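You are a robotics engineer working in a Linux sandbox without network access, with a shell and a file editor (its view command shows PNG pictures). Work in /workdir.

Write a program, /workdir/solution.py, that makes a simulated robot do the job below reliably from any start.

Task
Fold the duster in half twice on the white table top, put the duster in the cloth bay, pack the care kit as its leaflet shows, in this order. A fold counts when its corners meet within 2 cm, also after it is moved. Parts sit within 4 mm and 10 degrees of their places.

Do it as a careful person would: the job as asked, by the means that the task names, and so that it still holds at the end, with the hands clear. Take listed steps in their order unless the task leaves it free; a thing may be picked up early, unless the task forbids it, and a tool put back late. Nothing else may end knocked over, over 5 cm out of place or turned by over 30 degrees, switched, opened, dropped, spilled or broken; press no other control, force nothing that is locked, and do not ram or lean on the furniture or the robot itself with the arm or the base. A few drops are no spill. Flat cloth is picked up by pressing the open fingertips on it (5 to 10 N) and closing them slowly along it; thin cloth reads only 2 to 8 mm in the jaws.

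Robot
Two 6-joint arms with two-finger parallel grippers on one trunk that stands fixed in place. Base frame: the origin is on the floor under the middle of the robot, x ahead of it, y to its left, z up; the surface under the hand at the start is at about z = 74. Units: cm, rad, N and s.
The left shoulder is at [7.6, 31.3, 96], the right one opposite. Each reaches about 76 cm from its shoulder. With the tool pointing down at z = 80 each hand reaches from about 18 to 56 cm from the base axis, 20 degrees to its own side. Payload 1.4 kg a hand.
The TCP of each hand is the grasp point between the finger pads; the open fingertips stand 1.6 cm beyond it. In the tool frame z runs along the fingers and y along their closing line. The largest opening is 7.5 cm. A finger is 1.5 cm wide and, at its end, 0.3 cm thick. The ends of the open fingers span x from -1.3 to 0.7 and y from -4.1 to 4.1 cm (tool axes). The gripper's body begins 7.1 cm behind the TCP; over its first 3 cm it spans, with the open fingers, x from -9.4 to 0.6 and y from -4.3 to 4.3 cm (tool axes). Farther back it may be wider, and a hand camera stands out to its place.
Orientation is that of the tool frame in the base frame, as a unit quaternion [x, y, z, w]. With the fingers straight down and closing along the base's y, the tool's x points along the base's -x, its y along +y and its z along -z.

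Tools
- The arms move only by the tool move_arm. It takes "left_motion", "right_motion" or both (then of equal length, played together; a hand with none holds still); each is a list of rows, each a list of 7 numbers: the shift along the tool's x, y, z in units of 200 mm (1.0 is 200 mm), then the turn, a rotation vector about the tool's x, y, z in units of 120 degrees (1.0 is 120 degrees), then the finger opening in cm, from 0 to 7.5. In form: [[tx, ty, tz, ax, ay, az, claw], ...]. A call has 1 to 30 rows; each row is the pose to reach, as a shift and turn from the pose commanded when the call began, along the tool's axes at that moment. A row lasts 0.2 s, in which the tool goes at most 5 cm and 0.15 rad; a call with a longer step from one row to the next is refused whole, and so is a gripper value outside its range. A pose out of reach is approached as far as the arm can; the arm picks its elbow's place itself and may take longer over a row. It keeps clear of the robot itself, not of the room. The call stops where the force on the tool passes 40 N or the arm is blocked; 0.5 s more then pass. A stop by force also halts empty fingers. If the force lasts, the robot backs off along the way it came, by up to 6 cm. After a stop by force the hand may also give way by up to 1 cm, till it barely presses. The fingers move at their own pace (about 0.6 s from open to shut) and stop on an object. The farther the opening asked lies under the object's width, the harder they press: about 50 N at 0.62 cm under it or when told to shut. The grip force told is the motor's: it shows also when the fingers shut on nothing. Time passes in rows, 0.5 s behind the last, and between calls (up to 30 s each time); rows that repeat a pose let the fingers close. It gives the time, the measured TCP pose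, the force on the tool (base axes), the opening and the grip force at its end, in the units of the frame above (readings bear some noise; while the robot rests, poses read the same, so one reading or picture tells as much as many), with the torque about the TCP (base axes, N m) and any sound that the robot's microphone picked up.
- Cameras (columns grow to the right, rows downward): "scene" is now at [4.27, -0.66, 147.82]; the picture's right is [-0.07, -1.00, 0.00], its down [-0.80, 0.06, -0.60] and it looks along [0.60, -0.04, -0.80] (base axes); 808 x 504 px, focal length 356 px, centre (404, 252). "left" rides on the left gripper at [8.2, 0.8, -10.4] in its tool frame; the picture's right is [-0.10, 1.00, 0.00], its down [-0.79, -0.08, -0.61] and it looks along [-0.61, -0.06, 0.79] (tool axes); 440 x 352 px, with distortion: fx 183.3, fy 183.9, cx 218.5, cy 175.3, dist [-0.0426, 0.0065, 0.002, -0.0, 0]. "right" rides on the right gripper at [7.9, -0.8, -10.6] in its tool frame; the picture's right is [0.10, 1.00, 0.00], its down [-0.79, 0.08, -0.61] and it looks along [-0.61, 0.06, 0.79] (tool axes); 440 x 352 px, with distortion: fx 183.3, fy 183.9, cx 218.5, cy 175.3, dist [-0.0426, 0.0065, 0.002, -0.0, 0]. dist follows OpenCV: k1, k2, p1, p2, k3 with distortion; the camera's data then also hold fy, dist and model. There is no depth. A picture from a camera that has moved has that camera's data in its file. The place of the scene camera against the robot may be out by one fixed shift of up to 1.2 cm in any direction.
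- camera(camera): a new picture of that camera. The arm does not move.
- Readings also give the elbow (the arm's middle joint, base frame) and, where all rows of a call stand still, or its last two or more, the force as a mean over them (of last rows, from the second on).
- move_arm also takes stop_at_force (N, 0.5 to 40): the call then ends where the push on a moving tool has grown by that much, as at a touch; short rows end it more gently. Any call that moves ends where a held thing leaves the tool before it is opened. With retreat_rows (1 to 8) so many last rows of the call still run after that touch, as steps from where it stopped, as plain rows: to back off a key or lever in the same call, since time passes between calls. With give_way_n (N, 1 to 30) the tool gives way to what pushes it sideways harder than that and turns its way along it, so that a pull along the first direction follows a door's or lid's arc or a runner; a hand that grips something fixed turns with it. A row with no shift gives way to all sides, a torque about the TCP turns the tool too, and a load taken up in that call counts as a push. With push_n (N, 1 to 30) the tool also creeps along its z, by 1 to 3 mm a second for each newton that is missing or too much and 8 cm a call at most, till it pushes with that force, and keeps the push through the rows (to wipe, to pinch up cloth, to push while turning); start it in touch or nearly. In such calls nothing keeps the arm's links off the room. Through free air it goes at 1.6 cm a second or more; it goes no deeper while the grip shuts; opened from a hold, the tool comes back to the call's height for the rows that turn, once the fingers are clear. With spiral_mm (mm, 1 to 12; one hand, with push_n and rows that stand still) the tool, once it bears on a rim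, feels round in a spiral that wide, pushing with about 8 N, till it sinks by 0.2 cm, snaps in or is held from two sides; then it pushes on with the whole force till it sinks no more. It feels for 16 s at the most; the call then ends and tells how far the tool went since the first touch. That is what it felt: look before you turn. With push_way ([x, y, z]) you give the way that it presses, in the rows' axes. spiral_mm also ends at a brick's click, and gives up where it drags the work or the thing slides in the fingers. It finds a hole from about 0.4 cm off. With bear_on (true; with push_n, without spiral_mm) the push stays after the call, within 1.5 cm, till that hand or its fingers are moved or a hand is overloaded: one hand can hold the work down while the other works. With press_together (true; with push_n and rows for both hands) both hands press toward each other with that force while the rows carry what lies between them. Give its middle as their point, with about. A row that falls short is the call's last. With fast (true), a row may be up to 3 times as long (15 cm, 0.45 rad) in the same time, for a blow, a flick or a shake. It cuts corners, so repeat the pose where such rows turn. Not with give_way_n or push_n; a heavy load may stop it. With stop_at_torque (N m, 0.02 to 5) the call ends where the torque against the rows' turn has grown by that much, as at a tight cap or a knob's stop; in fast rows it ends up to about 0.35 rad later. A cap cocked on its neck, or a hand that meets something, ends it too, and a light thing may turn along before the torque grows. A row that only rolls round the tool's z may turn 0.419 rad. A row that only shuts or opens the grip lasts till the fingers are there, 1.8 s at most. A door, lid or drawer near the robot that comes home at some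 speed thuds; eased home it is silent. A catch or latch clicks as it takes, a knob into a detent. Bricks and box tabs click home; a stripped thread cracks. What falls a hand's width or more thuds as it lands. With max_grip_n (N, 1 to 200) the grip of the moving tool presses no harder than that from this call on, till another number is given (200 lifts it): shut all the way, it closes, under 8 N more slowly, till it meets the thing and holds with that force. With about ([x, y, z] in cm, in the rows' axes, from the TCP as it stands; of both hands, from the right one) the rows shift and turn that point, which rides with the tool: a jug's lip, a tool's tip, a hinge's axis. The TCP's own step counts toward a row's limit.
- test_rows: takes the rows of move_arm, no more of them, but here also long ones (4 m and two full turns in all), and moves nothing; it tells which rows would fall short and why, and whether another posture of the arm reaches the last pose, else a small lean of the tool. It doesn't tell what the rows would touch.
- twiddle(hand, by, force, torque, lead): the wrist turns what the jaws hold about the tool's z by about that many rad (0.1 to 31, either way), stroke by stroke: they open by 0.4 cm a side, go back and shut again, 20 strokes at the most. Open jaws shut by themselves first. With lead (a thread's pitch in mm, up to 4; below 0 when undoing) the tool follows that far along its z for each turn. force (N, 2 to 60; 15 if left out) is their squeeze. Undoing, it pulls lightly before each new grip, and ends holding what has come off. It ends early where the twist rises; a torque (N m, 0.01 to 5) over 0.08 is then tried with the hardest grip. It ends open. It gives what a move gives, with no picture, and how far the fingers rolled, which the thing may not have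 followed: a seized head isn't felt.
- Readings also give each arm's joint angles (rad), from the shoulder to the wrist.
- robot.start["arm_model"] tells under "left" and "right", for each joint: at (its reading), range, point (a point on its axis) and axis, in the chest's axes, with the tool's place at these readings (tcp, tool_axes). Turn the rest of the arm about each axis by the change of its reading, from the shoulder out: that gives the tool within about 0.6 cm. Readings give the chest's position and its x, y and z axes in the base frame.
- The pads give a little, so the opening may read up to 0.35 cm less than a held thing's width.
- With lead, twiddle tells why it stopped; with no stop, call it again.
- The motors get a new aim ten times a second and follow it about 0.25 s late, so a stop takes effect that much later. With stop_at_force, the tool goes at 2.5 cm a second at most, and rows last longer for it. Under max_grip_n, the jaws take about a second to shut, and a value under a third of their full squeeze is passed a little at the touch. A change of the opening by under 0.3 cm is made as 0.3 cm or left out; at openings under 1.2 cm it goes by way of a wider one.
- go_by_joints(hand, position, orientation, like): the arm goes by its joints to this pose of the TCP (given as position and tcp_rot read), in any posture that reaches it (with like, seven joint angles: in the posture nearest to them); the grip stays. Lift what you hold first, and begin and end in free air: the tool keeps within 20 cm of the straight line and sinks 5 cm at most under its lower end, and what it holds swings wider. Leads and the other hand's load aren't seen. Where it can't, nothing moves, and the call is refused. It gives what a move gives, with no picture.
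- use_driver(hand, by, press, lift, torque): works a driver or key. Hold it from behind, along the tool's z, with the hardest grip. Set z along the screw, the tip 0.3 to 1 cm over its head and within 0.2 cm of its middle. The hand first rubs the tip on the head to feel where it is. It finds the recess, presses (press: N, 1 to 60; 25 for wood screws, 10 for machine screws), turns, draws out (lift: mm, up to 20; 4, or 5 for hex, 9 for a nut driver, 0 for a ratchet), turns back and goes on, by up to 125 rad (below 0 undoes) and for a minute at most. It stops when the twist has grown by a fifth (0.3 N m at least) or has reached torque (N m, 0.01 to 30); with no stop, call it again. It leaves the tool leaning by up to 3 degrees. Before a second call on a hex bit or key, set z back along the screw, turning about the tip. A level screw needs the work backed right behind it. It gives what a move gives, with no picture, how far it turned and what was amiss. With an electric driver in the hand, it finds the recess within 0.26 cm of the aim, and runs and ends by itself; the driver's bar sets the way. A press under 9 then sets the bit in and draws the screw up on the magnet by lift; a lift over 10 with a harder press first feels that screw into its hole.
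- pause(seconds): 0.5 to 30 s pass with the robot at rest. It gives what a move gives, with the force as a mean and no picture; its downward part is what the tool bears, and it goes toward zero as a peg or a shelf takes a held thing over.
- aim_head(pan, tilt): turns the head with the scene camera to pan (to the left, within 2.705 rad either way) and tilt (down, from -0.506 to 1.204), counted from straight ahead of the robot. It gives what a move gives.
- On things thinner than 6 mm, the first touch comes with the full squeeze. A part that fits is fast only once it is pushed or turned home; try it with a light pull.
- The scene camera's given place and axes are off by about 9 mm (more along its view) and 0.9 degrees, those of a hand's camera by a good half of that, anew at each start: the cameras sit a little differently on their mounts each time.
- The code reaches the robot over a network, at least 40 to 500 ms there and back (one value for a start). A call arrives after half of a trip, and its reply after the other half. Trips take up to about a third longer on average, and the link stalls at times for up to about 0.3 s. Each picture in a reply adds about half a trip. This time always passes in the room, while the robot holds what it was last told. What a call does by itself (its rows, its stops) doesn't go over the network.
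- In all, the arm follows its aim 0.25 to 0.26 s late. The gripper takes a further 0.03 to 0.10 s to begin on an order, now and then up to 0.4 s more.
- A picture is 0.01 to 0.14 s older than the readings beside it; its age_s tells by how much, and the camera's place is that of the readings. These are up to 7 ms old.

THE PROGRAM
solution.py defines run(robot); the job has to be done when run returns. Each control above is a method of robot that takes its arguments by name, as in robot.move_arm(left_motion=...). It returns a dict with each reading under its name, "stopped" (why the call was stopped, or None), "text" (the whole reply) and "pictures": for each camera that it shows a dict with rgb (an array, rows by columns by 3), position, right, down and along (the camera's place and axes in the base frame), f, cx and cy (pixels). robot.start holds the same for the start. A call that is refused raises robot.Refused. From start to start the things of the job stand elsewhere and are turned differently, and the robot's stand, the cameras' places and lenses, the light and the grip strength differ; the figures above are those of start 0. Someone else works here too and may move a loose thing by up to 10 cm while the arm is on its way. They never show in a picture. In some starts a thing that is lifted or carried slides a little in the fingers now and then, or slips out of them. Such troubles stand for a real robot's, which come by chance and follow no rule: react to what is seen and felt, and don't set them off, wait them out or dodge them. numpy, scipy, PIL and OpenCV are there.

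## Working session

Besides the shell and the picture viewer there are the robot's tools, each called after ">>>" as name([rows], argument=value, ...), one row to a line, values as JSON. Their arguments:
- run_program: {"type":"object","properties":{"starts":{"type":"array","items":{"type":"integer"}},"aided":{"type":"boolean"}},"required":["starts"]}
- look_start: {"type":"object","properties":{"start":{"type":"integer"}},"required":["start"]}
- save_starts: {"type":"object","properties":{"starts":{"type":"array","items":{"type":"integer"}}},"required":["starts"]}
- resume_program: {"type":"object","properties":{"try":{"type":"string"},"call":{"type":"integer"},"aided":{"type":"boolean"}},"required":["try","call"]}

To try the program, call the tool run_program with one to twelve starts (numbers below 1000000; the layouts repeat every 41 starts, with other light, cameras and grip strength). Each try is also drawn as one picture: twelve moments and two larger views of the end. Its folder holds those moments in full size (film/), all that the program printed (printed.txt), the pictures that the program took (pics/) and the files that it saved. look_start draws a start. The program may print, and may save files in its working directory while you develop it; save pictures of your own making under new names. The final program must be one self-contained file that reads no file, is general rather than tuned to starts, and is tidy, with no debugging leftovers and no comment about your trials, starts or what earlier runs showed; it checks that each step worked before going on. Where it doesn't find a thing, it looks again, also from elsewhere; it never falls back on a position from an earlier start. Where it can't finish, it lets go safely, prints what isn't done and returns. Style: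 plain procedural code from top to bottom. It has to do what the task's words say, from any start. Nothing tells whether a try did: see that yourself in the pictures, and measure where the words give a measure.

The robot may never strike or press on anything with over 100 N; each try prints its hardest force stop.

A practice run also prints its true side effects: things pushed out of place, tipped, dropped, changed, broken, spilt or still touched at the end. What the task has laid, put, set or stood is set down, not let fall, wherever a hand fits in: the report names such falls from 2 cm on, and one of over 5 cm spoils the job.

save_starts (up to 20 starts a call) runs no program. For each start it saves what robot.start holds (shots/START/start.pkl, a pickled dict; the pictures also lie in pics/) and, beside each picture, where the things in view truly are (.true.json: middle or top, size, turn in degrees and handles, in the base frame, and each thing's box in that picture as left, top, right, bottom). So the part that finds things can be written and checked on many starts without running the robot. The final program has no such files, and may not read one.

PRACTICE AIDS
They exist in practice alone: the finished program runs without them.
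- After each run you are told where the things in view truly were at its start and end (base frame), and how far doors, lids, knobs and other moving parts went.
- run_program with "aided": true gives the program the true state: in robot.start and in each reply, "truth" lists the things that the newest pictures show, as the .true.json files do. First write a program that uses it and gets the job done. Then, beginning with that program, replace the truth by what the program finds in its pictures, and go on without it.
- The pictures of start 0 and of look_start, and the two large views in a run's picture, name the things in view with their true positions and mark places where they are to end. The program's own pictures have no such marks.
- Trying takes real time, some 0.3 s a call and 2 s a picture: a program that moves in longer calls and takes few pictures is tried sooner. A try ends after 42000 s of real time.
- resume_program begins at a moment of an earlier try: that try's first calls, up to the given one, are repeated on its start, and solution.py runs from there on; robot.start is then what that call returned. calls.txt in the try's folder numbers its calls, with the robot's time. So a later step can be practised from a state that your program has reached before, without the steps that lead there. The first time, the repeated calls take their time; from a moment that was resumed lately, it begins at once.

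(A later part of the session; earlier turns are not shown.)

```bash
cd /workdir/dev; cat d_parts.py
```

```text
# ---------------------------------------------------------------- what stands where

SEEN = 0.3


def find_table(view):
    """The middle of the table top: its outline is tried round about the caddy and the duster."""
    spots = grid(S["caddy"][0][:2] + [0, 18], S["caddy"][0][:2] + [26, 46], 0.5)
    return best_pose(TABLE, [view], spots, TABLE_Z, [np.eye(3)])[1][0][:2]


def block(low, high):
    """An obstacle (pose, half sizes, is round) that is square to the base frame."""
    low, high = np.array(low, float), np.array(high, float)
    return ((low + high) / 2, np.eye(3)), (high - low) / 2, False


def obstacles(without=()):
    """Everything that a hand has to keep off, by name."""
    x, y = S["table"]
    things = {name: (pose, PARTS[name]["size"] / 2, PARTS[name]["round"]) for name, pose in S["parts"].items()}
    things["caddy"] = (raised(S["caddy"], 1.55), np.append(CADDY_HALF, 1.55), False)
    things["bay"] = (chain(S["caddy"], (np.array([BAY_X, 0, 2.0]), np.eye(3))), np.array([11.0, 11.0, 2.0]), False)
    things["plate"] = block((-20, -PLATE[1], 78), PLATE - [0.5, 0, 0.5])
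    things["leaflet"] = block((x + 8, y - 54, 70), (x + 34, y + 1, 101))
    things["next table"] = block((0, y + 61, 70), (x + 40, y + 120, 78))
    if S["duster"] is not None:
        things["duster"] = S["duster"]
    return {name: thing for name, thing in things.items() if name not in without}


def distances(points, thing):
    (p, R), half, is_round = thing
    q = (points - p) @ R
    over = np.abs(q) - half
    if is_round:
        over = np.stack([np.hypot(q[..., 0], q[..., 1]) - half[0], over[..., 2]], -1)
    return np.linalg.norm(np.maximum(over, 0), axis=-1) + np.minimum(over.max(-1), 0)


def clearance(points, things):
    return min(float(distances(points, thing).min()) for thing in things.values())


def hand_points(opening):
    """Points on the fingers, the gripper's body and its camera, in tool axes."""
    body = [[-4.4 + 5 * math.cos(a), 5 * math.sin(a), z] for a in np.arange(10) * math.pi / 5
            for z in (-7.1, -10.0, -14.0, -18.0)]
    rail = [[x, y, -7.1] for x in (0.6, -2.0, -4.5, -7.0) for y in np.linspace(-7, 7, 7)]
    camera = [[8.6 + x, y, -11.4 + z] for x in (-1.7, 1.7) for y in (-2.2, 0, 2.2) for z in (-1.7, 1.7)]
    return np.vstack([finger_points(opening, 1), finger_points(opening, -1), body, rail, camera, [[4.0, 0, -11.0]]])


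def placed(points, pose):
    return pose[0] + points @ pose[1].T


def table_spots(step, border):
    x, y = S["table"]
    return grid((max(x - 34 + border, 17), y - 59 + border), (x + 34 - border, y + 59 - border), step)


def is_upright(pose):
    return pose[1][2, 2] > 0.95


def search_part(name, views, near=None, stands=False):
    """Looks for the part in these pictures wherever nothing else is known to be. Gives its support and pose."""
    spots = table_spots(0.5, 1.5)
    if near is not None:
        spots = spots[np.linalg.norm(spots - near[:2], axis=1) < 6]
    places = np.column_stack([spots, np.full(len(spots), TABLE_Z + 1)])
    things = obstacles((name, "duster", "plate", "caddy", "bay"))
    free = np.min([distances(places, thing) - 2 * (key == "leaflet") for key, thing in things.items()], 0) > 0.3
    x, y, _ = ((places - S["caddy"][0]) @ S["caddy"][1]).T
    on_caddy = (np.abs(x) < CADDY_HALF[0]) & (np.abs(y) < CADDY_HALF[1])
    levels = [(TABLE_Z, ~on_caddy)]
    if not stands:
        levels += [(TABLE_Z + FOAM_Z, on_caddy & (x < BAY_X - BAY_HALF)), (TABLE_Z + 0.9, on_caddy & (x > BAY_X - BAY_HALF))]
    found = [(0.0, None)]
    for level, there in levels:
        for fallen in (False,) if stands else (False, True):
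            if (free & there).any():
                score, pose = find_part(name, views, spots[free & there], level, fallen)
                found.append((score - 0.04 * fallen - 0.1 * (level > TABLE_Z), pose))
    print("search", name, len(views), *["%.2f %s" % (a, b[0].round(1)) for a, b in found if b and a > 0.2], S["truth"].get(TN[name], {}).get("centre"))  # DEV
    return max(found, key=lambda pair: pair[0])


def overviews(spot, hand=None):
    """Two pictures of the spot by a hand's camera, from well above everything and from either side."""
    hand, views = hand or ("left" if spot[1] > -5 else "right"), []
    park(other_hand(hand))
    for side in (-0.4, 0.4):
        reach = np.clip(norm(spot[:2] - BASE[hand][:2]) - 4, 24, 42)
        p = at(BASE[hand][:2] + reach * heading(bearing(hand, spot) - side / 2), 93.0)
        p[0] = max(p[0], 27.0)
        here = S["aim"][hand]
        travel({hand: [with_room(hand, raised(here, max(0.0, 93 - here[0][2]))),
                       (p, tool(bearing(hand, spot) + side, 0.1 if reach > 30 else -0.1))]})
        views.append(look(hand))
    return views


def locate(name):
    """Finds a part that is not where it was thought to be: from the head, then from close by with a hand's camera."""
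    last = S["parts"].pop(name, None)
    park("left", "right")
    views = [look("scene")]
    middle = at(S["table"] + [-10, 25], TABLE_Z)
    spots = [None, S.pop("lost at", middle if last is None else last[0]), middle, middle - [0, 35, 0],
             middle + [-14, 12, 0], S["caddy"][0], middle + [22, 10, 0]]
    for spot in spots:
        if spot is not None:
            views += overviews(spot)
        score, pose = search_part(name, views)
        if score > 0.25:
            close = overviews(pose[0])
            score, pose = search_part(name, views[:1] + close, pose[0])
            if score > 0.42:
                S["parts"][name] = pose
                return
            views += close
    raise Failed(f"the part '{name}' is not to be found")


def check_parts():
    """Looks whether the loose parts still stand where they were, and finds those again that have been moved."""
    view = look("scene")
    for name, (p, R) in list(S["parts"].items()):
        places = np.column_stack([grid(p[:2] - 1.2, p[:2] + 1.2, 0.3), np.full(81, p[2])])
        score = float(support(PARTS[name], [view], places, R).max())
        before, at_the_time = S["shown"].get(name, (0.0, p))
        S["shown"][name] = (score, p)
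        if name not in S["packed"] and score < 0.4 * before and norm(p - at_the_time) < 0.5:
            print("moved?", name, score, before)  # DEV
            del S["shown"][name]
            locate(name)


# ---------------------------------------------------------------- planning a part's move

GRIP_HEIGHT = {"pot": 5.2, "tin": 4.65, "bottle": 6.2, "cork": 6.0, **{stick: 5.7 for stick in STICKS}}


def grasp_of(name, pitch, crosswise):
    """The tool's pose in the part's frame, and how wide the part is between the fingers.
    At full stretch only the fingertips take it."""
    size, R = PARTS[name]["size"], tool(math.pi / 2 * crosswise, pitch)
    short = 0.22 * size[crosswise] * (pitch > 1.0)
    pad = at(-short * heading(math.pi / 2 * crosswise), GRIP_HEIGHT[name] - 1.0 - size[2] / 2)
    return (pad - R @ [-0.3, 0, 1.0], R), size[1 - crosswise]


def variants(name, pose):
    """The poses in which the part looks the same."""
    count = 24 if PARTS[name]["round"] else 2 if name == "cork" else 4
    ends = [pose] if PARTS[name]["round"] or is_upright(pose) else [pose, (pose[0], pose[1] @ rot([math.pi, 0, 0]))]
    return [turned(end, 2 * math.pi * k / count) for end in ends for k in range(count)]


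def tool_on(pose, grasp):
    """The tool's pose for this grasp of a part at pose, with the fingertips kept off the table."""
    held_at = chain(pose, grasp)
    return raised(held_at, max(0.0, TABLE_Z + 0.35 - placed(finger_points(2, 1), held_at)[:, 2].min()))


def behind_plate(held_at, point):
    """Whether the robot's plate hides the point from the camera of a hand at this pose."""
    eye = placed(np.array([8.0, 0, -10.5]), held_at)
    x, y, _ = eye + (point - eye) * (eye[2] - PLATE[2]) / (eye[2] - point[2])
    return eye[2] > PLATE[2] and x < PLATE[0] + 1.2 and abs(y) < PLATE[1]


def easiest(hand, options, grasp, opening, things, limit=math.inf):
    """Of (cost, part's pose) options the cheapest at which the hand can hold the part, clear of everything."""
    ranked = []
    for cost, pose in options:
        held_at = tool_on(pose, grasp)
        q = motor_joints(hand, *held_at)
        spare = min((q - LOW).min(), (HIGH - q).min())
        if spare > 0.04 and abs(held_at[1][2, 1]) < 0.15:
            ranked.append((cost + 0.25 * abs(q[5]) + 0.3 * abs(q[4]) + 2 * max(0.0, 0.3 - spare), pose, held_at))
    best, points = None, hand_points(opening)
    for cost, pose, held_at in sorted(ranked, key=lambda entry: entry[0]):
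        if cost >= limit:
            break
        cloud = placed(points, held_at)
        room = min(clearance(cloud, things), cloud[:, 2].min() - TABLE_Z + 0.5)
        cost += 0.8 * max(0.0, 1.5 - room)
        cost += 0.4 * behind_plate(held_at, pose[0] - 2 * UP)
        if room > 0.3 and cost < limit and has_room(hand, held_at):
            best, limit = (cost, pose), cost
    return best


def plan_move(hand, name, goals, pitches, without=()):
    """The best way for a hand to take the part and set it at one of the (cost, pose) goals, or None."""
    things, best = obstacles((name, "duster", *without)), None
    starts = [(0.0, pose) for pose in variants(name, S["parts"][name])]
    if PARTS[name]["round"] and is_upright(starts[0][1]):
        starts.append((0.0, (starts[0][1][0], rot([0, 0, bearing(hand, starts[0][1][0])]))))
    for pitch in sorted(np.radians(pitches), key=abs):
        for crosswise in (0, 1) if name == "cork" else (0,):
            grasp, width = grasp_of(name, pitch, crosswise)
            limit = (best["cost"] if best else math.inf) - abs(pitch)
            start = easiest(hand, starts, grasp, min(width + 2.0, OPEN), things, limit)
            goal = start and easiest(hand, goals, grasp, width + 0.8, things, limit - start[0])
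            if goal:
                best = {"hand": hand, "name": name, "cost": abs(pitch) + start[0] + goal[0], "grasp": grasp,
                        "width": width, "start": start[1], "goal": goal[1], "pitch": pitch}
    return best


def standing_places(name, hand, wanted, allowed):
    """(cost, pose) for standing the part on free table at one of the allowed spots, cheaper near wanted."""
    spots = table_spots(2.0, 5.5)
    spots = spots[allowed(spots) & (spots[:, 0] > 27) & (np.linalg.norm(spots - BASE[hand][:2], axis=1) < 56)]
    places = np.column_stack([spots, np.full(len(spots), TABLE_Z + 2)])
    room = np.min([distances(places, thing) for thing in obstacles((name,)).values()], 0) - PARTS[name]["size"][0] / 2
    costs = np.where(room > 2.5, 0.06 * np.linalg.norm(spots - wanted, axis=1) + 0.3 * np.maximum(0, 6 - room), np.inf)
    order = [i for i in np.argsort(costs) if np.isfinite(costs[i])]
    z = TABLE_Z + PARTS[name]["size"][2] / 2
    return [(costs[i], (at(spots[i], z), rot([0, 0, bearing(hand, spots[i]) + turn])))
            for i in order[:10] + order[10::12] for turn in (0, 0.75, -0.75, math.pi / 2, -math.pi / 2)]


# ---------------------------------------------------------------- moving a part

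def way_over(hand, goal, load=None):
    """The hand's way to goal: empty over the top of everything, with a load (its points) as low as is safe."""
    points, things = hand_points(S["grip"][hand]), obstacles()
    points = points if load is None else np.vstack([points, load])
    ends = (S["aim"][hand], goal)
    for level in np.arange(TABLE_Z + (13 if load is None else 2.5), TABLE_Z + 15, 1.5):
        way = [raised(pose, max(0.0, level - placed(points, pose)[:, 2].min())) for pose in ends]
        way[1:1] = [(at([30, pose[0][1]], pose[0][2]), pose[1]) for pose in way
                    if pose[0][0] < 29 and abs(pose[0][1]) < 48 and norm(goal[0][:2] - ends[0][0][:2]) > 6]
        frames = frames_along({hand: way}, 2.0)[len(frames_along({hand: way[:1]}, 2.0)):]
        if all(clearance(placed(points, frame[hand][:2]), things) > 1.4 for frame in frames):
            break
    return [raised(ends[0], 1.0), with_room(hand, way[0]), *way[1:-1], with_room(hand, way[-1]), goal]


def go_over(hand, goal, load=None):
    return travel({hand: way_over(hand, goal, load)})


def settle(hand, goal, step=2.0):
    """Moves to goal and takes up once what the soft joints leave between the command and the pose."""
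    whole = straight(hand, *goal, step=step)
    behind = goal[0] - S["pose"][hand][0]
    if whole and 0.12 < norm(behind) < 1.0:
        whole = straight(hand, goal[0] + behind, goal[1])
    return whole


def closer_look(name, view, pose, radius):
    """The part's pose in a hand's picture if it still rests the same way near pose, or is hidden there; else None."""
    shape = PARTS[name]
    if behind_plate(view["tool"], pose[0]):
        return pose
    turns = [0.0] if shape["round"] and is_upright(pose) else np.arange(-0.3, 0.31, 0.15)
    score, found = best_pose(shape, [view], grid(pose[0][:2] - radius, pose[0][:2] + radius, 0.2), pose[0][2],
                             [rot([0, 0, turn]) @ pose[1] for turn in turns], shaded=True)
    keep(view, name + "_look", shapes=[(shape, found)] if found else [])  # DEV
    print("look", name, "%.2f" % score, found and found[0] - pose[0], S["truth"].get(TN[name], {}).get("centre"))  # DEV
    return found if score > SEEN else None


def take(plan):
    """Grips the part as planned. Gives its pose in the tool's frame, or None if it was not there or not gripped."""
    hand, name, grasp, pose = plan["hand"], plan["name"], plan["grasp"], plan["start"]
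    S["grip"][hand] = min(plan["width"] + 2.0, OPEN)
    top = placed(PARTS[name]["edges"][0], pose)[:, 2].max()
    above = top + 1.0 - placed(finger_points(2, 1), tool_on(pose, grasp))[:, 2].min()
    if not go_over(hand, raised(tool_on(pose, grasp), above)):
        return None
    for radius, height in ((1.6, above), (0.6, 0.0)):
        seen = closer_look(name, look(hand), pose, radius)
        if seen is None:
            straight(hand, *raised(S["aim"][hand], above - height))
            return None
        pose = S["parts"][name] = seen
        goal = tool_on(pose, grasp)
        if height and norm(goal[0][:2] - S["pose"][hand][0][:2]) > 0.3:
            straight(hand, *raised(goal, height))
        if (height or norm(goal[0] - S["pose"][hand][0]) > 0.15) and not settle(hand, goal):
            straight(hand, *raised(S["aim"][hand], above))
            return None
    set_grip([hand], [plan["width"] + 0.8, plan["width"] + 0.3, 0.0, 0.0])
    st(hand, "gripped")  # DEV
    if not holds(plan):
        let_go_of(plan)
        return None
    view = look(hand)
    return in_hand(plan, view, centred(name, chain(inverse(view["tool"]), pose)))


def centred(name, held):
    """The part's pose in the tool's frame once the pads have centred and squared it."""
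    p, R = held
    closing = R[1] * [1, 1, 0] if PARTS[name]["round"] else np.round(R[1])
    return p * [1, 0, 1], rot(np.cross(R @ unit(closing), [0, 1, 0])) @ R
< truncated lines 307-375 >
...r plan_move(hand, other, goals, pitches)
    if plan is None:
        return False
    if hand == "left" and S["aim"]["right"][0][1] > -25 or hand == "right" and S["aim"]["left"][0][1] < 45:
        park(other_hand(hand))
    print("shift", hand, plan["name"], "pitch %.0f cost %.2f" % (np.degrees(plan["pitch"]), plan["cost"]), plan["start"][0], plan["goal"][0])  # DEV
    held = take(plan)
    if held is None or not stand(plan, held):
        put_back(plan, held) if held is not None and holds(plan) else locate(plan["name"])
    return True


# ---------------------------------------------------------------- packing

POCKET_PITCHES = (0, 5, 10, 15, 20, -8, -15)
LAST_BIT = 1.05


def pocket_pose(name):
    x, y = ROUND_POCKETS[name][:2] if name in ROUND_POCKETS else (FRONT_ROW_X, S["stick pockets"].get(name, 0.0))
    seat = np.array([x, y, FLOOR_Z + PARTS[name]["size"][2] / 2])
    return chain(S["caddy"], (seat, rot([0, 0, math.pi / 2])))


def pocket_goals(name):
    """The part's poses in its pocket; for want of room it may be let go to slide down the last bit by itself."""
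    return [(0.5 * short, raised(pose, short)) for pose in variants(name, pocket_pose(name))
            for short in ((0.0, LAST_BIT) if name in STICKS else (0.0,))]


def pockets_in_reach(shift):
    """Whether, with the caddy shifted so, the right hand could set each part in next to the earlier ones."""
    actual = {key: S[key] for key in ("caddy", "parts")}
    S.update(caddy=(S["caddy"][0] + at(shift, 0), S["caddy"][1]), parts={})
    for name in PARTS:
        grasps = (grasp_of(name, pitch, crosswise) for pitch in np.radians(POCKET_PITCHES)
                  for crosswise in ((0, 1) if name == "cork" else (0,)))
        if not any(easiest("right", pocket_goals(name), grasp, width + 0.8, obstacles()) for grasp, width in grasps):
            print("pocket out of reach", name, shift)  # DEV
            break
        S["parts"][name] = pocket_pose(name)
    all_in = len(S["parts"]) == len(PARTS)
    S.update(actual)
    return all_in


def locate_caddy():
    """Finds the caddy anew; the packed parts have gone along with it."""
    park("right")
    views = [look("scene")]
    score, pose = find_caddy(views)
    if score < SEEN or norm(pose[0] - S["caddy"][0]) > 0.5:
        spot = (S["caddy"] if score < SEEN else pose)[0]
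        score, pose = find_caddy(views + overviews(spot, "right"))
        if score < SEEN:
            raise Failed("the caddy is not to be found")
        S["caddy"] = pose
        S["parts"].update({name: pocket_pose(name) for name in S["packed"]})
    print("caddy", score, pose[0], np.degrees(rotvec(pose[1])[2]), S["truth"].get("care kit caddy", {}).get("centre"))  # DEV


def push_caddy(wall, towards, yaw, pitch, distance):
    """Pushes on a point of the caddy's wall with both open fingertips; wall, towards and yaw are in its frame."""
    R, way = S["caddy"][1] @ tool(yaw, pitch), S["caddy"][1] @ at(heading(towards), 0)
    fingers = finger_points(OPEN, 1)[:16] @ R.T
    touch = placed(at(wall, 1.4), S["caddy"]) - way * (fingers @ way).max() - UP * fingers[:, 2].min()
    S["grip"]["right"] = OPEN
    if go_over("right", (touch - 1.2 * way + UP * 4, R)):
        straight("right", touch - 1.2 * way, step=1.5)
        straight("right", touch + way * distance, step=0.6)
        behind = float((S["aim"]["right"][0] - S["pose"]["right"][0]) @ way)
        straight("right", touch + way * (distance + min(behind + 0.2, 2.2)), step=0.4, rest=1)
        st("right", "pushed")  # DEV
        straight("right", S["pose"]["right"][0] - 1.3 * way, step=1.0)
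    locate_caddy()


def slide_caddy_sideways(y):
    for _ in range(3):
        by = y - S["caddy"][0][1]
        if abs(by) > 1.2:
            side = math.copysign(1, by)
            push_caddy((0, -side * CADDY_HALF[1]), side * math.pi / 2, -math.pi / 2, 0.0 if by > 0 else 0.6, abs(by))


def bring_pockets_in_reach():
    """Where the front pockets lie too close to the robot, pushes the empty caddy a little way off."""
    shifts = [(0, 0), (1.5, 0), (3, 0)] + [(3, -aside) for aside in (2.5, 5, 7.5, 10, 12.5)]
    ahead, aside = next((shift for shift in shifts if pockets_in_reach(np.array(shift) - [0.7, 0])), shifts[-1])
    print("shift caddy", ahead, aside)  # DEV
    slide_caddy_sideways(S["caddy"][0][1] + aside)
    if ahead:
        push_caddy((BAY_X + BAY_HALF, 0), 0.0, 0.0, 0.6, ahead)


def read_labels(views):
    """Which stick belongs in which pocket, from the colours of the labels in front of the pockets."""
    spots = placed(np.array([[LABEL_X, y, FOAM_Z] for y in STICK_POCKETS_Y]), S["caddy"])
    votes = np.zeros((4, 4))
    for view in views:
        pixels = project(view, spots)
        votes += [sample(likeness(view, stick), pixels) * sample(view["free"], pixels, 0) for stick in STICKS]
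    print("labels", votes)  # DEV
    return {STICKS[i]: STICK_POCKETS_Y[j] for i, j in zip(*linear_sum_assignment(-votes))}


def leaving_out(view, clouds):
    """The same picture without what these clouds of points cover."""
    covered = np.zeros_like(view["free"])
    for points in clouds:
        ahead = points[(points - view["pose"][0]) @ view["pose"][1][:, 2] > 1.0]
        if len(ahead):
            cv2.fillPoly(covered, [cv2.convexHull(np.int32(project(view, ahead) + 0.5))], 1)
    return dict(view, free=view["free"] * (1 - cv2.dilate(covered, np.ones((7, 7), np.uint8))))


def above_foam(name):
    return upper_part(PARTS[name], FOAM_Z - FLOOR_Z - PARTS[name]["size"][2] / 2 - 0.1)


def packed_clouds():
    return [placed(above_foam(name)["edges"][0], S["parts"][name]) for name in S["packed"]]


def unhidden(view, point):
    """The same picture without the packed parts that stand nearer to the camera than this point."""
    eye = view["pose"][0][:2]
    return leaving_out(view, [cloud for cloud in packed_clouds() if norm(cloud.mean(0)[:2] - eye) < norm(point[:2] - eye) - 1])


def caddy_from(view):
    """The caddy's pose as this close picture shows it, or None if it is no longer there."""
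    pose = fit_pose(CADDY, [view], S["caddy"], [0.5, 0.5, 0.2, 0.004, 0.004, 0.015], (7, 4, 2, 1.5))
    score = support(CADDY, [view], pose[0][None], pose[1], shaded=True)[0]
    print("caddy_from %.2f" % score)  # DEV
    return pose if score > 0.2 else None


def height_in_pocket(name, view):
    """How far above its seat the picture shows the part in its pocket, or None if it is not there."""
    view = unhidden(view, pocket_pose(name)[0])
    p, R = chain(caddy_from(leaving_out(view, packed_clouds())) or S["caddy"], chain(inverse(S["caddy"]), pocket_pose(name)))
    heights = np.arange(-0.3, 3.0, 0.15)
    scores = np.max([support(above_foam(name), [view], p + [x, y, 0] + heights[:, None] * UP, R, shaded=True)
                     for x, y in grid((-0.1, -0.1), (0.1, 0.1), 0.1)], 0) - 0.05 * np.maximum(heights - 0.3, 0)
    print("in pocket", name, "%.2f at %.2f" % (scores.max(), heights[scores.argmax()]), "low %.2f" % scores[:6].max())  # DEV
    keep(view, name + "_in", shapes=[(above_foam(name), (p + heights[scores.argmax()] * UP, R))])  # DEV
    return heights[scores.argmax()] if scores.max() > 0.15 else None


# The way of a part's lowest corner into the pocket's corner: two shifts, the height over the foam, the share of tilt.
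ENTRY = [(-0.25, -0.25, 0.7, 1), (-0.25, -0.25, 0.3, 1), (-0.25, -0.25, 0.0, 1), (-0.25, -0.25, -0.3, 1), (-0.25, -0.25, -0.5, 1),
         (0.0, -0.25, -0.55, 1), (0.3, -0.25, -0.55, 1), (0.6, -0.2, -0.55, 1), (0.45, 0.1, -0.6, 1),
         (0.35, 0.4, -0.6, 1), (0.3, 0.65, -0.65, 1), (0.3, 0.45, -0.8, 0.9), (0.3, 0.3, -1.0, 0.7),
         (0.2, 0.2, -1.2, 0.45), (0.1, 0.1, -1.4, 0.2), (0, 0, -1.6, 0), (0, 0, -1.6, 0)]


def entry_way(name, goal, lean):
    """The part's poses on the way into the pocket: tilted towards lean, its low corner is guided by the walls."""
    size = PARTS[name]["size"]
    corner = at(lean * size[:2] * (0.35 if PARTS[name]["round"] else 0.5), -size[2] / 2)
    tilt = np.cross(UP, at(lean * np.maximum(0.28 / size[:2], 0.05), 0))
    return [chain(goal, (corner + at(lean * [a, b], FOAM_Z - FLOOR_Z + height) - rot(tilt * share) @ corner,
                         rot(tilt * share))) for a, b, height, share in ENTRY]


def leans_for(plan, held, goal):
    """The sides towards which the hand has room to tilt the part, the best first."""
    hand, things, ranked = plan["hand"], obstacles((plan["name"],)), []
    for lean in np.array([(1, 1), (-1, -1), (1, -1), (-1, 1)]):
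        way = [chain(pose, inverse(held)) for pose in entry_way(plan["name"], goal, lean)[::3]]
        room = min(clearance(placed(hand_points(plan["width"]), pose), things) for pose in way)
        if room > 0.2 and min(margin(hand, *pose) for pose in way) > 0.02 and accepted({hand: way[1:4]}):
            ranked.append((-min(room, 1.0), len(ranked), lean))
    print("leans", ranked)  # DEV
    return [lean for _, _, lean in sorted(ranked)] or [np.zeros(2)]


def line_up(plan, held, seat, lean):
    """Brings the part to the start of its way in by the hand's camera. Gives the tool's way and the part's hold."""
    hand, name = plan["hand"], plan["name"]
    held = in_hand(plan, look(hand), held)
    for _ in range(4):
        view = look(hand)
        caddy = caddy_from(leaving_out(view, packed_clouds() + [placed(PARTS[name]["edges"][0], chain(view["tool"], held))]))
        if caddy is None:
            return None, held
        way = [chain(pose, inverse(held)) for pose in entry_way(name, chain(caddy, seat), lean)]
        off = np.append(way[0][0] - view["tool"][0], rotvec(way[0][1] @ view["tool"][1].T))
        keep(view, name + "_servo", shapes=[(CADDY, caddy), (PARTS[name], chain(view["tool"], held))], k=2)  # DEV
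        T = S["truth"]  # DEV
        if TN[name] in T and "care kit caddy" in T:  # DEV
            print("servo", name, off[:3], np.degrees(off[3:]), "caddy", caddy[0] - S["caddy"][0], "err", np.array(T[TN[name]]["centre"]) - T["care kit caddy"]["centre"] + [0, 0, 1.7] - chain(view["tool"], held)[0] + caddy[0], T["care kit caddy"]["centre"])  # DEV
        if norm(off[:3] * [1, 1, 0.5]) < 0.18 and norm(off[3:]) < 0.025:
            break
        straight(hand, *nudged(S["aim"][hand], off))
    return way, held


def insert(plan, held):
    """Carries the part over its pocket and sets it in. Tells whether it is in; if not, it may still be held."""
    hand, name, depth = plan["hand"], plan["name"], FOAM_Z - FLOOR_Z
    goal = (pocket_pose(name)[0], plan["goal"][1])
    seat, rest = chain(inverse(S["caddy"]), goal), LAST_BIT - (plan["goal"][0] - goal[0])[2]
    if not carry(plan, held, raised(goal, depth + 1.6)):
        return False
    for lean in (leans_for(plan, held, goal) * 6)[:6]:
        way, held = line_up(plan, held, seat, lean)
        if way is None:
            break
        lag = 0.5 * (S["aim"][hand][0] - S["pose"][hand][0])
        play(rows_through([{hand: (p + lag, R, 0.0)} for p, R in way[1:]]))
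        above = S["pose"][hand][0][2] - way[-1][0][2]
        st(hand, "entered %s %.2f" % (lean, above))  # DEV
        if holds(plan) and above < 0.7:
            if rest > 0.5:
                straight(hand, *raised(S["aim"][hand], -rest - 0.45), step=0.5, rest=1)
                st(hand, "home %.2f" % (S["pose"][hand][0][2] - way[-1][0][2] + rest))  # DEV
            let_go_of(plan, 0.9)
            return True
        if not holds(plan):
            S["lost at"] = S["pose"][hand][0]
            break
        straight(hand, *raised(way[-1], 3.2))
    return False


def put_back(plan, held):
    """Stands a part that could not be brought to its goal on free table."""
    hand, name = plan["hand"], plan["name"]
    goals = standing_places(name, hand, S["pose"][hand][0][:2], lambda spots: spots[:, 1] > S["caddy"][0][1])
    choice = easiest(hand, goals, plan["grasp"], plan["width"] + 0.8, obstacles((name,)))
    if choice is None or not stand(dict(plan, goal=choice[1]), held):
        if holds(plan):
            raise Failed(f"there is no way to set the part '{name}' down")
        locate(name)


def handy(spots):
    """Which of these spots the right hand reaches with its fingers straight down."""
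    return (np.linalg.norm(spots - BASE["right"][:2], axis=1) < 46) & (spots[:, 1] > S["caddy"][0][1])


def pack(name):
    """Gets the part into its pocket; the left hand first passes it over where the right one cannot reach it."""
    relay = np.array([max(30.0, S["table"][0] - 27), -8.0])
    for _ in range(10):
        park("left")
        if S["aim"]["right"][0][1] > S["caddy"][0][1] + 12:
            park("right")
        check_parts()
        plan = plan_move("right", name, pocket_goals(name), POCKET_PITCHES)
        if plan is None:
            hands = ("left", "right") if S["parts"][name][0][1] > 3 else ("right", "left")
            if not any(shift_part(hand, name, relay - [0, 8 * (hand == "right")], handy) for hand in hands):
                locate(name)
            continue
        print("insert", name, "pitch %.0f cost %.2f" % (np.degrees(plan["pitch"]), plan["cost"]), plan["start"][0], np.degrees(angle_of(-chain(plan["goal"], plan["grasp"])[1][:, 0])).round(), plan["goal"][0][2] - pocket_pose(name)[0][2])  # DEV
        held = take(plan)
        if held is not None and insert(plan, held):
            height = height_in_pocket(name, look("right"))
            if height is None:
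                heights = [height_in_pocket(name, view) for view in overviews(pocket_pose(name)[0], "right")]
                height = min((height for height in heights if height is not None), default=None)
            S["parts"][name] = raised(pocket_pose(name), height or 0.0)
            if height is not None and height < 0.7:
                S["parts"][name] = pocket_pose(name)
                S["packed"].append(name)
                return
            if height is None:
                locate(name)
        elif held is not None and holds(plan):
            put_back(plan, held)
            locate_caddy()
        else:
            locate(name)
    raise Failed(f"the part '{name}' is not in its pocket")


def survey_things(views):
    """Finds the caddy, the table and the parts in the survey's pictures."""
    views = [studied(view) for view in views]
    score, S["caddy"] = find_caddy([view for view in views if view["name"] != "left"])
    if score < SEEN:
        raise Failed("the caddy is not to be found")
    S.update(table=find_table(views[0]), parts={}, packed=[], shown={}, duster=None)
    S["stick pockets"] = read_labels([view for view in views if view["name"] == "right"])
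    print("caddy", score, S["caddy"][0], "table", S["table"], S["stick pockets"])  # DEV
    for name in PARTS:
        score, pose = search_part(name, [view for view in views if view["name"] != "right"], stands=True)
        if score > SEEN:
            S["parts"][name] = pose
        if score < 0.45:
            locate(name)
```

```bash
cd /workdir/dev; cat dbg2.py dbg3.py dbg4.py e9.py; cat b.sh; cat vv.py; cat s2.py s4.py; cat ed.py
```

```text
import pickle, builtins
_LOGF=open('log.txt','w')
def print(*a):
    builtins.print('%6.1f'%S.get('last',{}).get('time',0),*a,file=_LOGF); _LOGF.flush()
np.set_printoptions(suppress=True,precision=2,linewidth=200)
d=math.radians
_N=[0]
TN={'pot':'touch up pot','tin':'green beeswax tin','bottle':'worktop oil bottle','cork':'cork block',**{c:c+' filler stick' for c in ("black", "brown", "yellow", "white")}}
def tr():
    t=S.get('truth',{}).get('duster')
    return t and (t['own_corners'],t['lies_open'],t['top_z'])
def keep(cam,tag,pts=(),shapes=(),k=1):
    _N[0]+=1
    im=cv2.resize(cam['rgb'][:,:,::-1],None,fx=k,fy=k,interpolation=cv2.INTER_CUBIC).copy()
    for p in pts:
        u=(project(cam,p)+.5)*k-.5; cv2.drawMarker(im,(int(round(u[0])),int(round(u[1]))),(255,0,0),cv2.MARKER_CROSS,9,1)
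    for sh,pose in shapes:
        _,px,_,ok=edges_seen(sh,cam,pose[0][None],pose[1])
        for u in (px[ok]+.5)*k-.5: cv2.circle(im,(int(round(u[0])),int(round(u[1]))),0,(255,255,0),-1)
    cv2.imwrite(f's{_N[0]:03d}_{tag}.png',im if cam['name']=='scene' else im[::-1,::-1])
def snap(name='scene',tag=''):
    c=picture(name); keep(c,name+tag); print('snap',_N[0],name,tag,tr()); return c
def st(h,tag=''):
    l=S['last']; print(tag,h,'p',S['pose'][h][0],'aim',S['aim'][h][0],'F',l[h+'_ft_force'],'T',l[h+'_wrist_torque'],'gap',l[h+'_finger_gap'],l[h+'_gripper_force'],l['stopped'])
def top(tag='',cam=None,pts=(),k=7,c=None):
    cam=cam or picture('scene'); _N[0]+=1
    c=c if c is not None else S['zone']['middle']
    x1,y1=c[0]+25,c[1]+25
    X,Y=np.meshgrid(x1-np.arange(50*k)/k,y1-np.arange(50*k)/k,indexing='ij')
    im=sample(cam['rgb'],project(cam,np.stack([X,Y,0*X+74.2],-1)))[:,:,::-1].copy()
    t=S['truth'].get('duster')
    if t:
        for i,q in enumerate(t['own_corners']): cv2.putText(im,str(i),(int((y1-q[1])*k)-4,int((x1-q[0])*k)+4),0,0.5,(255,0,0),1)
    for q in pts: cv2.drawMarker(im,(int((y1-q[1])*k),int((x1-q[0])*k)),(0,160,0),cv2.MARKER_CROSS,9,1)
    cv2.imwrite(f's{_N[0]:03d}_{tag}.png',im)
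    print('top',_N[0],tag,tr())
    return cam
def dist():
    if not tr(): return
    C=np.array(tr()[0]); print('   dist',[round(norm(C[i]-C[j]),1) for i,j in((0,1),(1,2),(2,3),(3,0),(0,2),(1,3))])
def dump(tag):
    pickle.dump({k:v for k,v in S.items() if k not in('robot','last')},open(f'state_{tag}.pkl','wb'))

def top(tag='',cam=None,outline=None,k=6,c=None,pts=()):
    cam=cam or picture('scene'); _N[0]+=1
    c=c if c is not None else S['zone']+[14,0]
    x1,y1=c[0]+24,c[1]+25
    X,Y=np.meshgrid(x1-np.arange(48*k)/k,y1-np.arange(50*k)/k,indexing='ij')
    im=sample(cam['rgb'],project(cam,np.stack([X,Y,0*X+74.2],-1)))[:,:,::-1].copy()
    px=lambda q:(int((y1-q[1])*k),int((x1-q[0])*k))
    t=S['truth'].get('duster'); off=gauge()
    if t:
        for i,q in enumerate(t['own_corners']):
            u=px(np.array(q[:2])+off); cv2.putText(im,str(i),(u[0]-4,u[1]+4),0,0.45,(255,0,0),1)
    if outline is not None:
        for q in corners_of(outline):
            if q['flaw']<1.5: cv2.line(im,px(q['tip']-q['inward']*2.5),px(q['tip']-q['inward']*1),(0,160,0) if q['flaw']<1 else (0,0,255),2)
    for q in pts: cv2.drawMarker(im,px(q),(0,160,0),cv2.MARKER_CROSS,9,1)
    cv2.imwrite(f's{_N[0]:03d}_T{tag}.png',im)
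    print('top',_N[0],tag,tr(),'area',outline is not None and round(area_of(outline)), dists())
    return cam
def gauge():
    t=S['truth'].get('care kit caddy')
    if t and 'gauge' not in S: S['gauge']=S['caddy'][0][:2]-t['centre'][:2]
    return S.get('gauge',np.zeros(2))
def dists():
    if not tr(): return
    C=np.array(tr()[0]); return [round(norm(C[i]-C[j]),1) for i,j in((0,1),(1,2),(2,3),(3,0),(0,2),(1,3))]
def near_corner(p):
    if not tr(): return
    E=np.array(tr()[0])[:,:2]+gauge()-p; i=int(np.linalg.norm(E,axis=1).argmin()); return i,E[i].round(1)
def resume(robot,run,tag):
    begin(robot); keepers={k:S[k] for k in('robot','last')}
    S.update(pickle.load(open(f'/workdir/runs/{run}/state_{tag}.pkl','rb'))); S.update(keepers); note(robot.start)
def mark(tag):
    note(S['robot'].pause(seconds=0.5)); dump(tag); print('MARK',tag)
def watch(hand, tag):
    keep(look(hand), hand + '_' + tag.replace(' ', '')); print(tag, tr(), dists(), gap(hand), 'tip', tip_of(hand))
def pairs(ahead):
    if not tr(): return
    C=np.array(tr()[0]); A=np.array([[*ahead,0],[*left_of(ahead),0],[0,0,1]]); m=C.mean(0); m[2]=74
    return 'in frame', ((C-m)@A.T).round(1).tolist()
def variant():
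    import os
    for k in range(1000):
        try: os.mkdir(f'/tmp/variant/{k}'); return k
        except FileExistsError: pass
def set_layers(outline):
    if not tr(): return
    C=np.array(tr()[0]); o=np.argsort(C[:,0]); far,near=list(o[2:]),list(o[:2])
    mate={f:next((n for n in near if (n-f)%2),near[0]) for f in far}
    far.sort(key=lambda f:C[f,2]+C[mate[f],2])
    S['layers']=[far[0],far[1],mate[far[1]],mate[far[0]]]
def layers(ahead):
    if not tr() or 'layers' not in S: return
    S['truth']={t['name']:t for t in S['last'].get('truth',[])} if S['last'].get('truth') and 0 else S['truth']
    C=np.array(tr()[0])[S['layers']]; A=np.array([[*ahead,0],[*left_of(ahead),0],[0,0,1]])
    return ' '.join('(%.1f %.1f %.1f)'%tuple(v) for v in ((C-C[0])@A.T)[1:])+' max %.1f'%max(dists())
def sample_view(view,tag,ahead):
    _N[0]+=1
    pickle.dump(dict(view={k:view.get(k) for k in('pose','f','c','dist','rgb','name','gap','tool')},truth=tr(),gauge=gauge(),
        S={k:v for k,v in S.items() if k in('fix','own gripper','caddy','table','parts','layers','open corner','zone','far','pose','felt table')}),open(f'v{_N[0]:03d}_{tag}.pkl','wb'))
    keep(view,tag); print(tag.upper(),layers(ahead))
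def strip_err(ahead):
    if not tr(): return
    C=np.array(tr()[0]); A=np.array([[*ahead,0],[*left_of(ahead),0],[0,0,1]]); Q=(C-C.mean(0))@A.T
    o=np.argsort(-Q[:,1]); out=[]
    for pair in (o[:2],o[2:]):
        b,t=sorted(pair,key=lambda i:C[i,2]); out.append('(%.1f %.1f %.1f)'%tuple(Q[t]-Q[b]))
    return ' '.join(out)
def side_view(hand,corner,ahead,yaw,pitch,tag):
    S['grip'][hand]=OPEN
    R=tool(yaw,pitch); cam=R@np.array([8.0,0,-12.1])
    ok=travel({hand:[holding(hand,corner+heading(yaw)*(1.5),2.6,R)]})
    view=look(hand); S['far']=(corner,ahead); sample_view(view,tag,ahead)
def samples1(end,ahead):
    S.pop('layers',None); S['ahead']=ahead
    watch('left','released'); watch('right','released'); print('FOLDED',strip_err(ahead))
def samples2(end,ahead,width):
    S['ahead']=ahead
    watch('left','released'); print('RELEASED',layers(ahead))
def ironed(hand,tip,outward):
    play([{hand:(S['aim'][hand][0]-at(outward*3.0,0),S['aim'][hand][1],OPEN)}]*4)
    view=look(hand); S['far']=(tip,outward); sample_view(view,('one' if S['folds']==1 else 'two')+hand,S['ahead'])
    print('IRONED',hand,strip_err(S['ahead']) if S['folds']==1 else layers(S['ahead']), 'moved', near_corner(tip))

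def uvz(p):
    O, U = S['frame']
    q = np.atleast_2d(p) - at(O, 74)
    return np.stack([q[:, :2] @ U, q[:, :2] @ -left_of(U), q[:, 2]], 1).round(1).tolist()

def state(tag):
    if not tr(): return
    C = np.array(tr()[0])[S['layers']] + at(gauge(), 0)
    print(tag, uvz(C), 'L', uvz(tip_of('left')), gap('left'), 'max', max(dists()))

def set_layers(U):
    C = np.array(tr()[0]); o = np.argsort(C[:, :2] @ U); far, near = list(o[2:]), list(o[:2])
    mate = {f: next((n for n in near if (n - f) % 2), near[0]) for f in far}
    far.sort(key=lambda f: C[f, 2] + C[mate[f], 2])
    S['layers'] = [far[0], far[1], mate[far[1]], mate[far[0]]]

def samples2(tag, O=None, U=None):
    keep(look('left'), 'f2' + tag)
    if O is not None:
        S['frame'] = (O, U); set_layers(U)
    state(tag.upper())

def packet_views(outline):
    middle, diagonal = diagonal_of(outline)
    U = heading(S['open corner'] + math.pi / 4); V = -left_of(U); S['far'] = (middle, diagonal, outline)
    S['grip']['left'] = OPEN
    for k, (tag, u, v, z, yaw, pitch) in enumerate((('pktop', 3, 0, 6.5, 0, 0.15), ('pklow', 3.5, 1, 2.8, 0, 0.45), ('pkcorner', 5.4, 5.4, 3, -0.785, 0.15))):
        pose = holding('left', middle + u * U + v * V, z, tool(angle_of(-U) + yaw, pitch))
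        if clearance(placed(hand_points(OPEN), pose), obstacles(('duster',))) > 0.5:
            travel({'left': [pose]}) if k else go_over('left', pose)
            sample_view(look('left'), tag, U)
    withdraw(['left'])

def samples1(end, ahead):
    S.pop('layers', None); S['ahead'] = ahead; S['far'] = (end, ahead)
    S['grip'].update(left=OPEN, right=OPEN)
    travel(facing(end, ahead, 25, [(2, 4.0)] * 2))
    for hand in SIDE: sample_view(look(hand), 'one' + hand, ahead)
    print('FOLDED', strip_err(ahead))


def hanging(tag, hands):
    keep(picture('scene'), 'hang' + tag)
    if tr():
        C = np.array(tr()[0]) + at(gauge(), 0)
        print('HANG', tag, len(hands), 'below', (tip_of(list(hands)[0])[2] - C[:, 2]).round(1), dists())

def patted(tag, corners):
    return
    for hand in corners:
        keep(look(hand), 'pat' + tag + hand)
        print('   pat', tag, hand, tip_of(hand) - at(corners[hand]['tip'], 74), S['last'][hand + '_ft_force'],
              tr() and [(np.array(c) + at(gauge() - corners[hand]['tip'], -74)).round(1).tolist() for c in tr()[0] if norm(c[:2] - corners[hand]['tip']) < 9])

def samples3(tag):
    for hand in SIDE: keep(look(hand), 'sq' + tag + hand)
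    print('SQ', tag, layers(heading(0)), gap('left'), gap('right'), tip_of('left'), tip_of('right'), tr() and tr()[0][S['layers'][0]])

def tent(tag, ahead):
    sample_view(look('left'), 'tent' + tag, ahead) if tag == 'raised' else keep(look('left'), 'tent' + tag)
    if tag in ('raised', 'up'): keep(look('right'), 'tentR' + tag)
    if tr():
        A = np.array([[*ahead, 0], [*-left_of(ahead), 0], [0, 0, 1]]); O = at(tip_of('left')[:2], 74)
        C = np.array(tr()[0])[S['layers']] + at(gauge(), 0)
        print('TENT', tag, 'top/bottom', ((C[2:] - O) @ A.T).round(1).tolist(), 'tipz %.2f' % (tip_of('left')[2] - 74), 'K', ((tip_of('right') - O) @ A.T).round(1), 'F', S['last']['left_ft_force'][2], gap('left'), gap('right'), 'far', C[0].round(1))

def near_corner3(p):
    if not tr(): return
    E = np.array(tr()[0]) + at(gauge(), 0) - p; i = int(np.linalg.norm(E, axis=1).argmin()); return i, E[i].round(1).tolist()

def cloth_mask(view):
    a, b, light = np.moveaxis(cv2.GaussianBlur(view["tones"], (0, 0), 0.7), -1, 0)
    return np.uint8((a > 0.27) & (a < 0.7) & (b > 0.55)) * view["free"]

def run(robot):
    begin(robot)
    views = calibrate()
    print('calibrated')
    survey_things(views)
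    park('left', 'right')
    v = look('scene')
    c = max(cv2.findContours(cloth_mask(v), cv2.RETR_EXTERNAL, cv2.CHAIN_APPROX_NONE)[0], key=cv2.contourArea)
    P = on_plane(v, c[:, 0], 75)[:, :2]
    (x, y), (w, h), a = cv2.minAreaRect(P.astype(np.float32))
    S['duster'] = ((np.array([x, y, 75.5]), rot([0, 0, d(a)])), np.array([w / 2, h / 2, 2.0]), False)
    print(S['duster'])
    dump('survey')
    try:
        y0 = S['caddy'][0][1]
        bring_pockets_in_reach()
        for name in PARTS:
            pack(name)
            print('packed', name)
        slide_caddy_sideways(y0)
    except Failed as e:
        print('FAILED', e)
    park('left', 'right')
    snap()
#!/bin/bash
# b.sh regex_for_log regex_for_pics height runs...
cd /workdir/dev; date; L=$1; P=$2; H=$3; shift 3
for r in "$@"; do for d in ../runs/$r*; do echo == $d; grep -E "$L" $d/log.txt | cut -c1-230; grep -A12 Traceback $d/printed.txt | tail -4; done; done
W=1900 python3 sel.py "$P" $H $(for r in "$@"; do echo "$r*"; done)
"""vv.py glob k: enhanced crops of view pickles"""
import sys,glob,pickle,cv2,numpy as np
fs=sorted(sum((glob.glob('/workdir/runs/'+g) for g in sys.argv[3:]),[])); k=float(sys.argv[1]); n=int(sys.argv[2]); ims=[]
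for f in fs:
    d=pickle.load(open(f,'rb')); im=d['view']['rgb'][::-1,::-1,::-1][60:320,70:370]
    im=cv2.resize(im,None,fx=k,fy=k,interpolation=cv2.INTER_CUBIC).copy()
    t=''
    if d['truth']:
        C=np.array(d['truth'][0]); D=np.sort(np.linalg.norm(C[:,None]-C,axis=2).ravel()); t='%.1f %.1f'%(D[7],D[-1])
    cv2.putText(im,f.split('runs/')[1][:-4].replace('start','')+' '+t,(2,14),0,0.5,(255,0,0),1); ims.append(im)
while len(ims)%n: ims.append(ims[0]*0)
cv2.imwrite('/tmp/m.png',np.vstack([np.hstack(ims[i:i+n]) for i in range(0,len(ims),n)]))
"""s2.py run_glob: compact story of each start"""
import sys,glob,re
for d in sorted(glob.glob('/workdir/runs/'+sys.argv[1]),key=lambda d:int(d.split('start')[-1])):
    L=open(d+'/log.txt').read().split('\n'); out=d.split('start')[-1]+':'; D=[0]*6
    for l in L:
        m=re.search(r'top (\d+) loop .*?\]\], ([\d.]+), ([\d.]+)\) area (\d+) \[(.*)\]',l)
        if m: out+=' %s=%d'%(m[1],float(m[2])*100); D=sorted(map(float,m[5].split(',')))
        m=re.search(r' (TURN|APEX|ENDS|TRAIL|EDGE|LOST|REJECTED|FAILED|UNFOLD|FAR)\b',l)
        if m: out+={'TURN':' U','APEX':'+A','ENDS':' N','TRAIL':' T','EDGE':' E'+'t'*('True' in l),'UNFOLD':' unf','FAR':' f','LOST':' lost:'+''.join(re.findall(r"'(\w+)'",l)[-2:-1]),'REJECTED':' rej(%.1f %.1f %.1f)'%(D[0],D[1],D[-1]),'FAILED':' FAILED'+l.split('FAILED')[-1]}[m[1]]
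        if ' FOLDED' in l: out+=' FOLDED@%d'%float(l.split()[0])+l.split('FOLDED')[1]
        if ' RELEASED' in l: out+=' REL'+l.split('max')[-1]
        if ' TURNED' in l: out+=' TURNED(%.1f %.1f)'%(D[0],D[1])
        if ' PACKET' in l: out+=' PACKET(%.1f)'%D[-1]
        if ' INBAY' in l: out+=' BAY(%.1f)@%d'%(D[-1],float(l.split()[0]))
        if 'PLAY' in l and 'left the tool' not in l and not out.endswith('!'): out+=' '+('arm' if 'other arm' in l else 'body' if 'body' in l else 'force' if 'force' in l else '?')+'!'
    try:
        if 'Traceback' in open(d+'/printed.txt').read(): out+=' CRASH'
    except OSError: pass
    print(out)
"""s4.py run_glob: steps with the gaps of their pinches"""
import sys,glob,re
for d in sorted(glob.glob('/workdir/runs/'+sys.argv[1]),key=lambda d:int(d.split('start')[-1])):
    out=d.split('start')[-1]+':'
    for l in open(d+'/log.txt'):
        m=re.search(r'top (\d+) loop .*?\]\], ([\d.]+), ([\d.]+)\) area',l)
        if m: out+=' =%d |'%(float(m[2])*100)
        m=re.search(r' (TURN|ENDS|TRAIL|EDGE|LOST|UNFOLD|FOLDED)\b',l)
        if m: out+=' '+{'TURN':'U','ENDS':'N','TRAIL':'T','EDGE':'E'}.get(m[1],m[1])
        m=re.search(r'  pinch (\w).* gap ([\d.]+)',l)
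        if m: out+=' %s%d'%(m[1],round(float(m[2])*100))
        m=re.search(r'taut at ([\d.]+)',l)
        if m: out+=' <%d>'%float(m[1])
        if 'FOLDED' in l: break
    print(out)
def sub(f,a,b,n=1):
    s=open('/workdir/dev/'+f).read(); assert s.count(a)>=1,(f,a); open('/workdir/dev/'+f,'w').write(s.replace(a,b) if n==0 else s.replace(a,b,n))
def func(f,name,new):
    """replaces the top-level function name by new text"""
    import re
    s=open('/workdir/dev/'+f).read(); i=s.index('def '+name+'(')
    m=re.search(r'\n\n\n(?=\S)',s[i:]); j=i+m.start() if m else len(s)
    open('/workdir/dev/'+f,'w').write(s[:i]+new.strip('\n')+s[j:] if new.strip() else s[:i]+s[j+3:])
```

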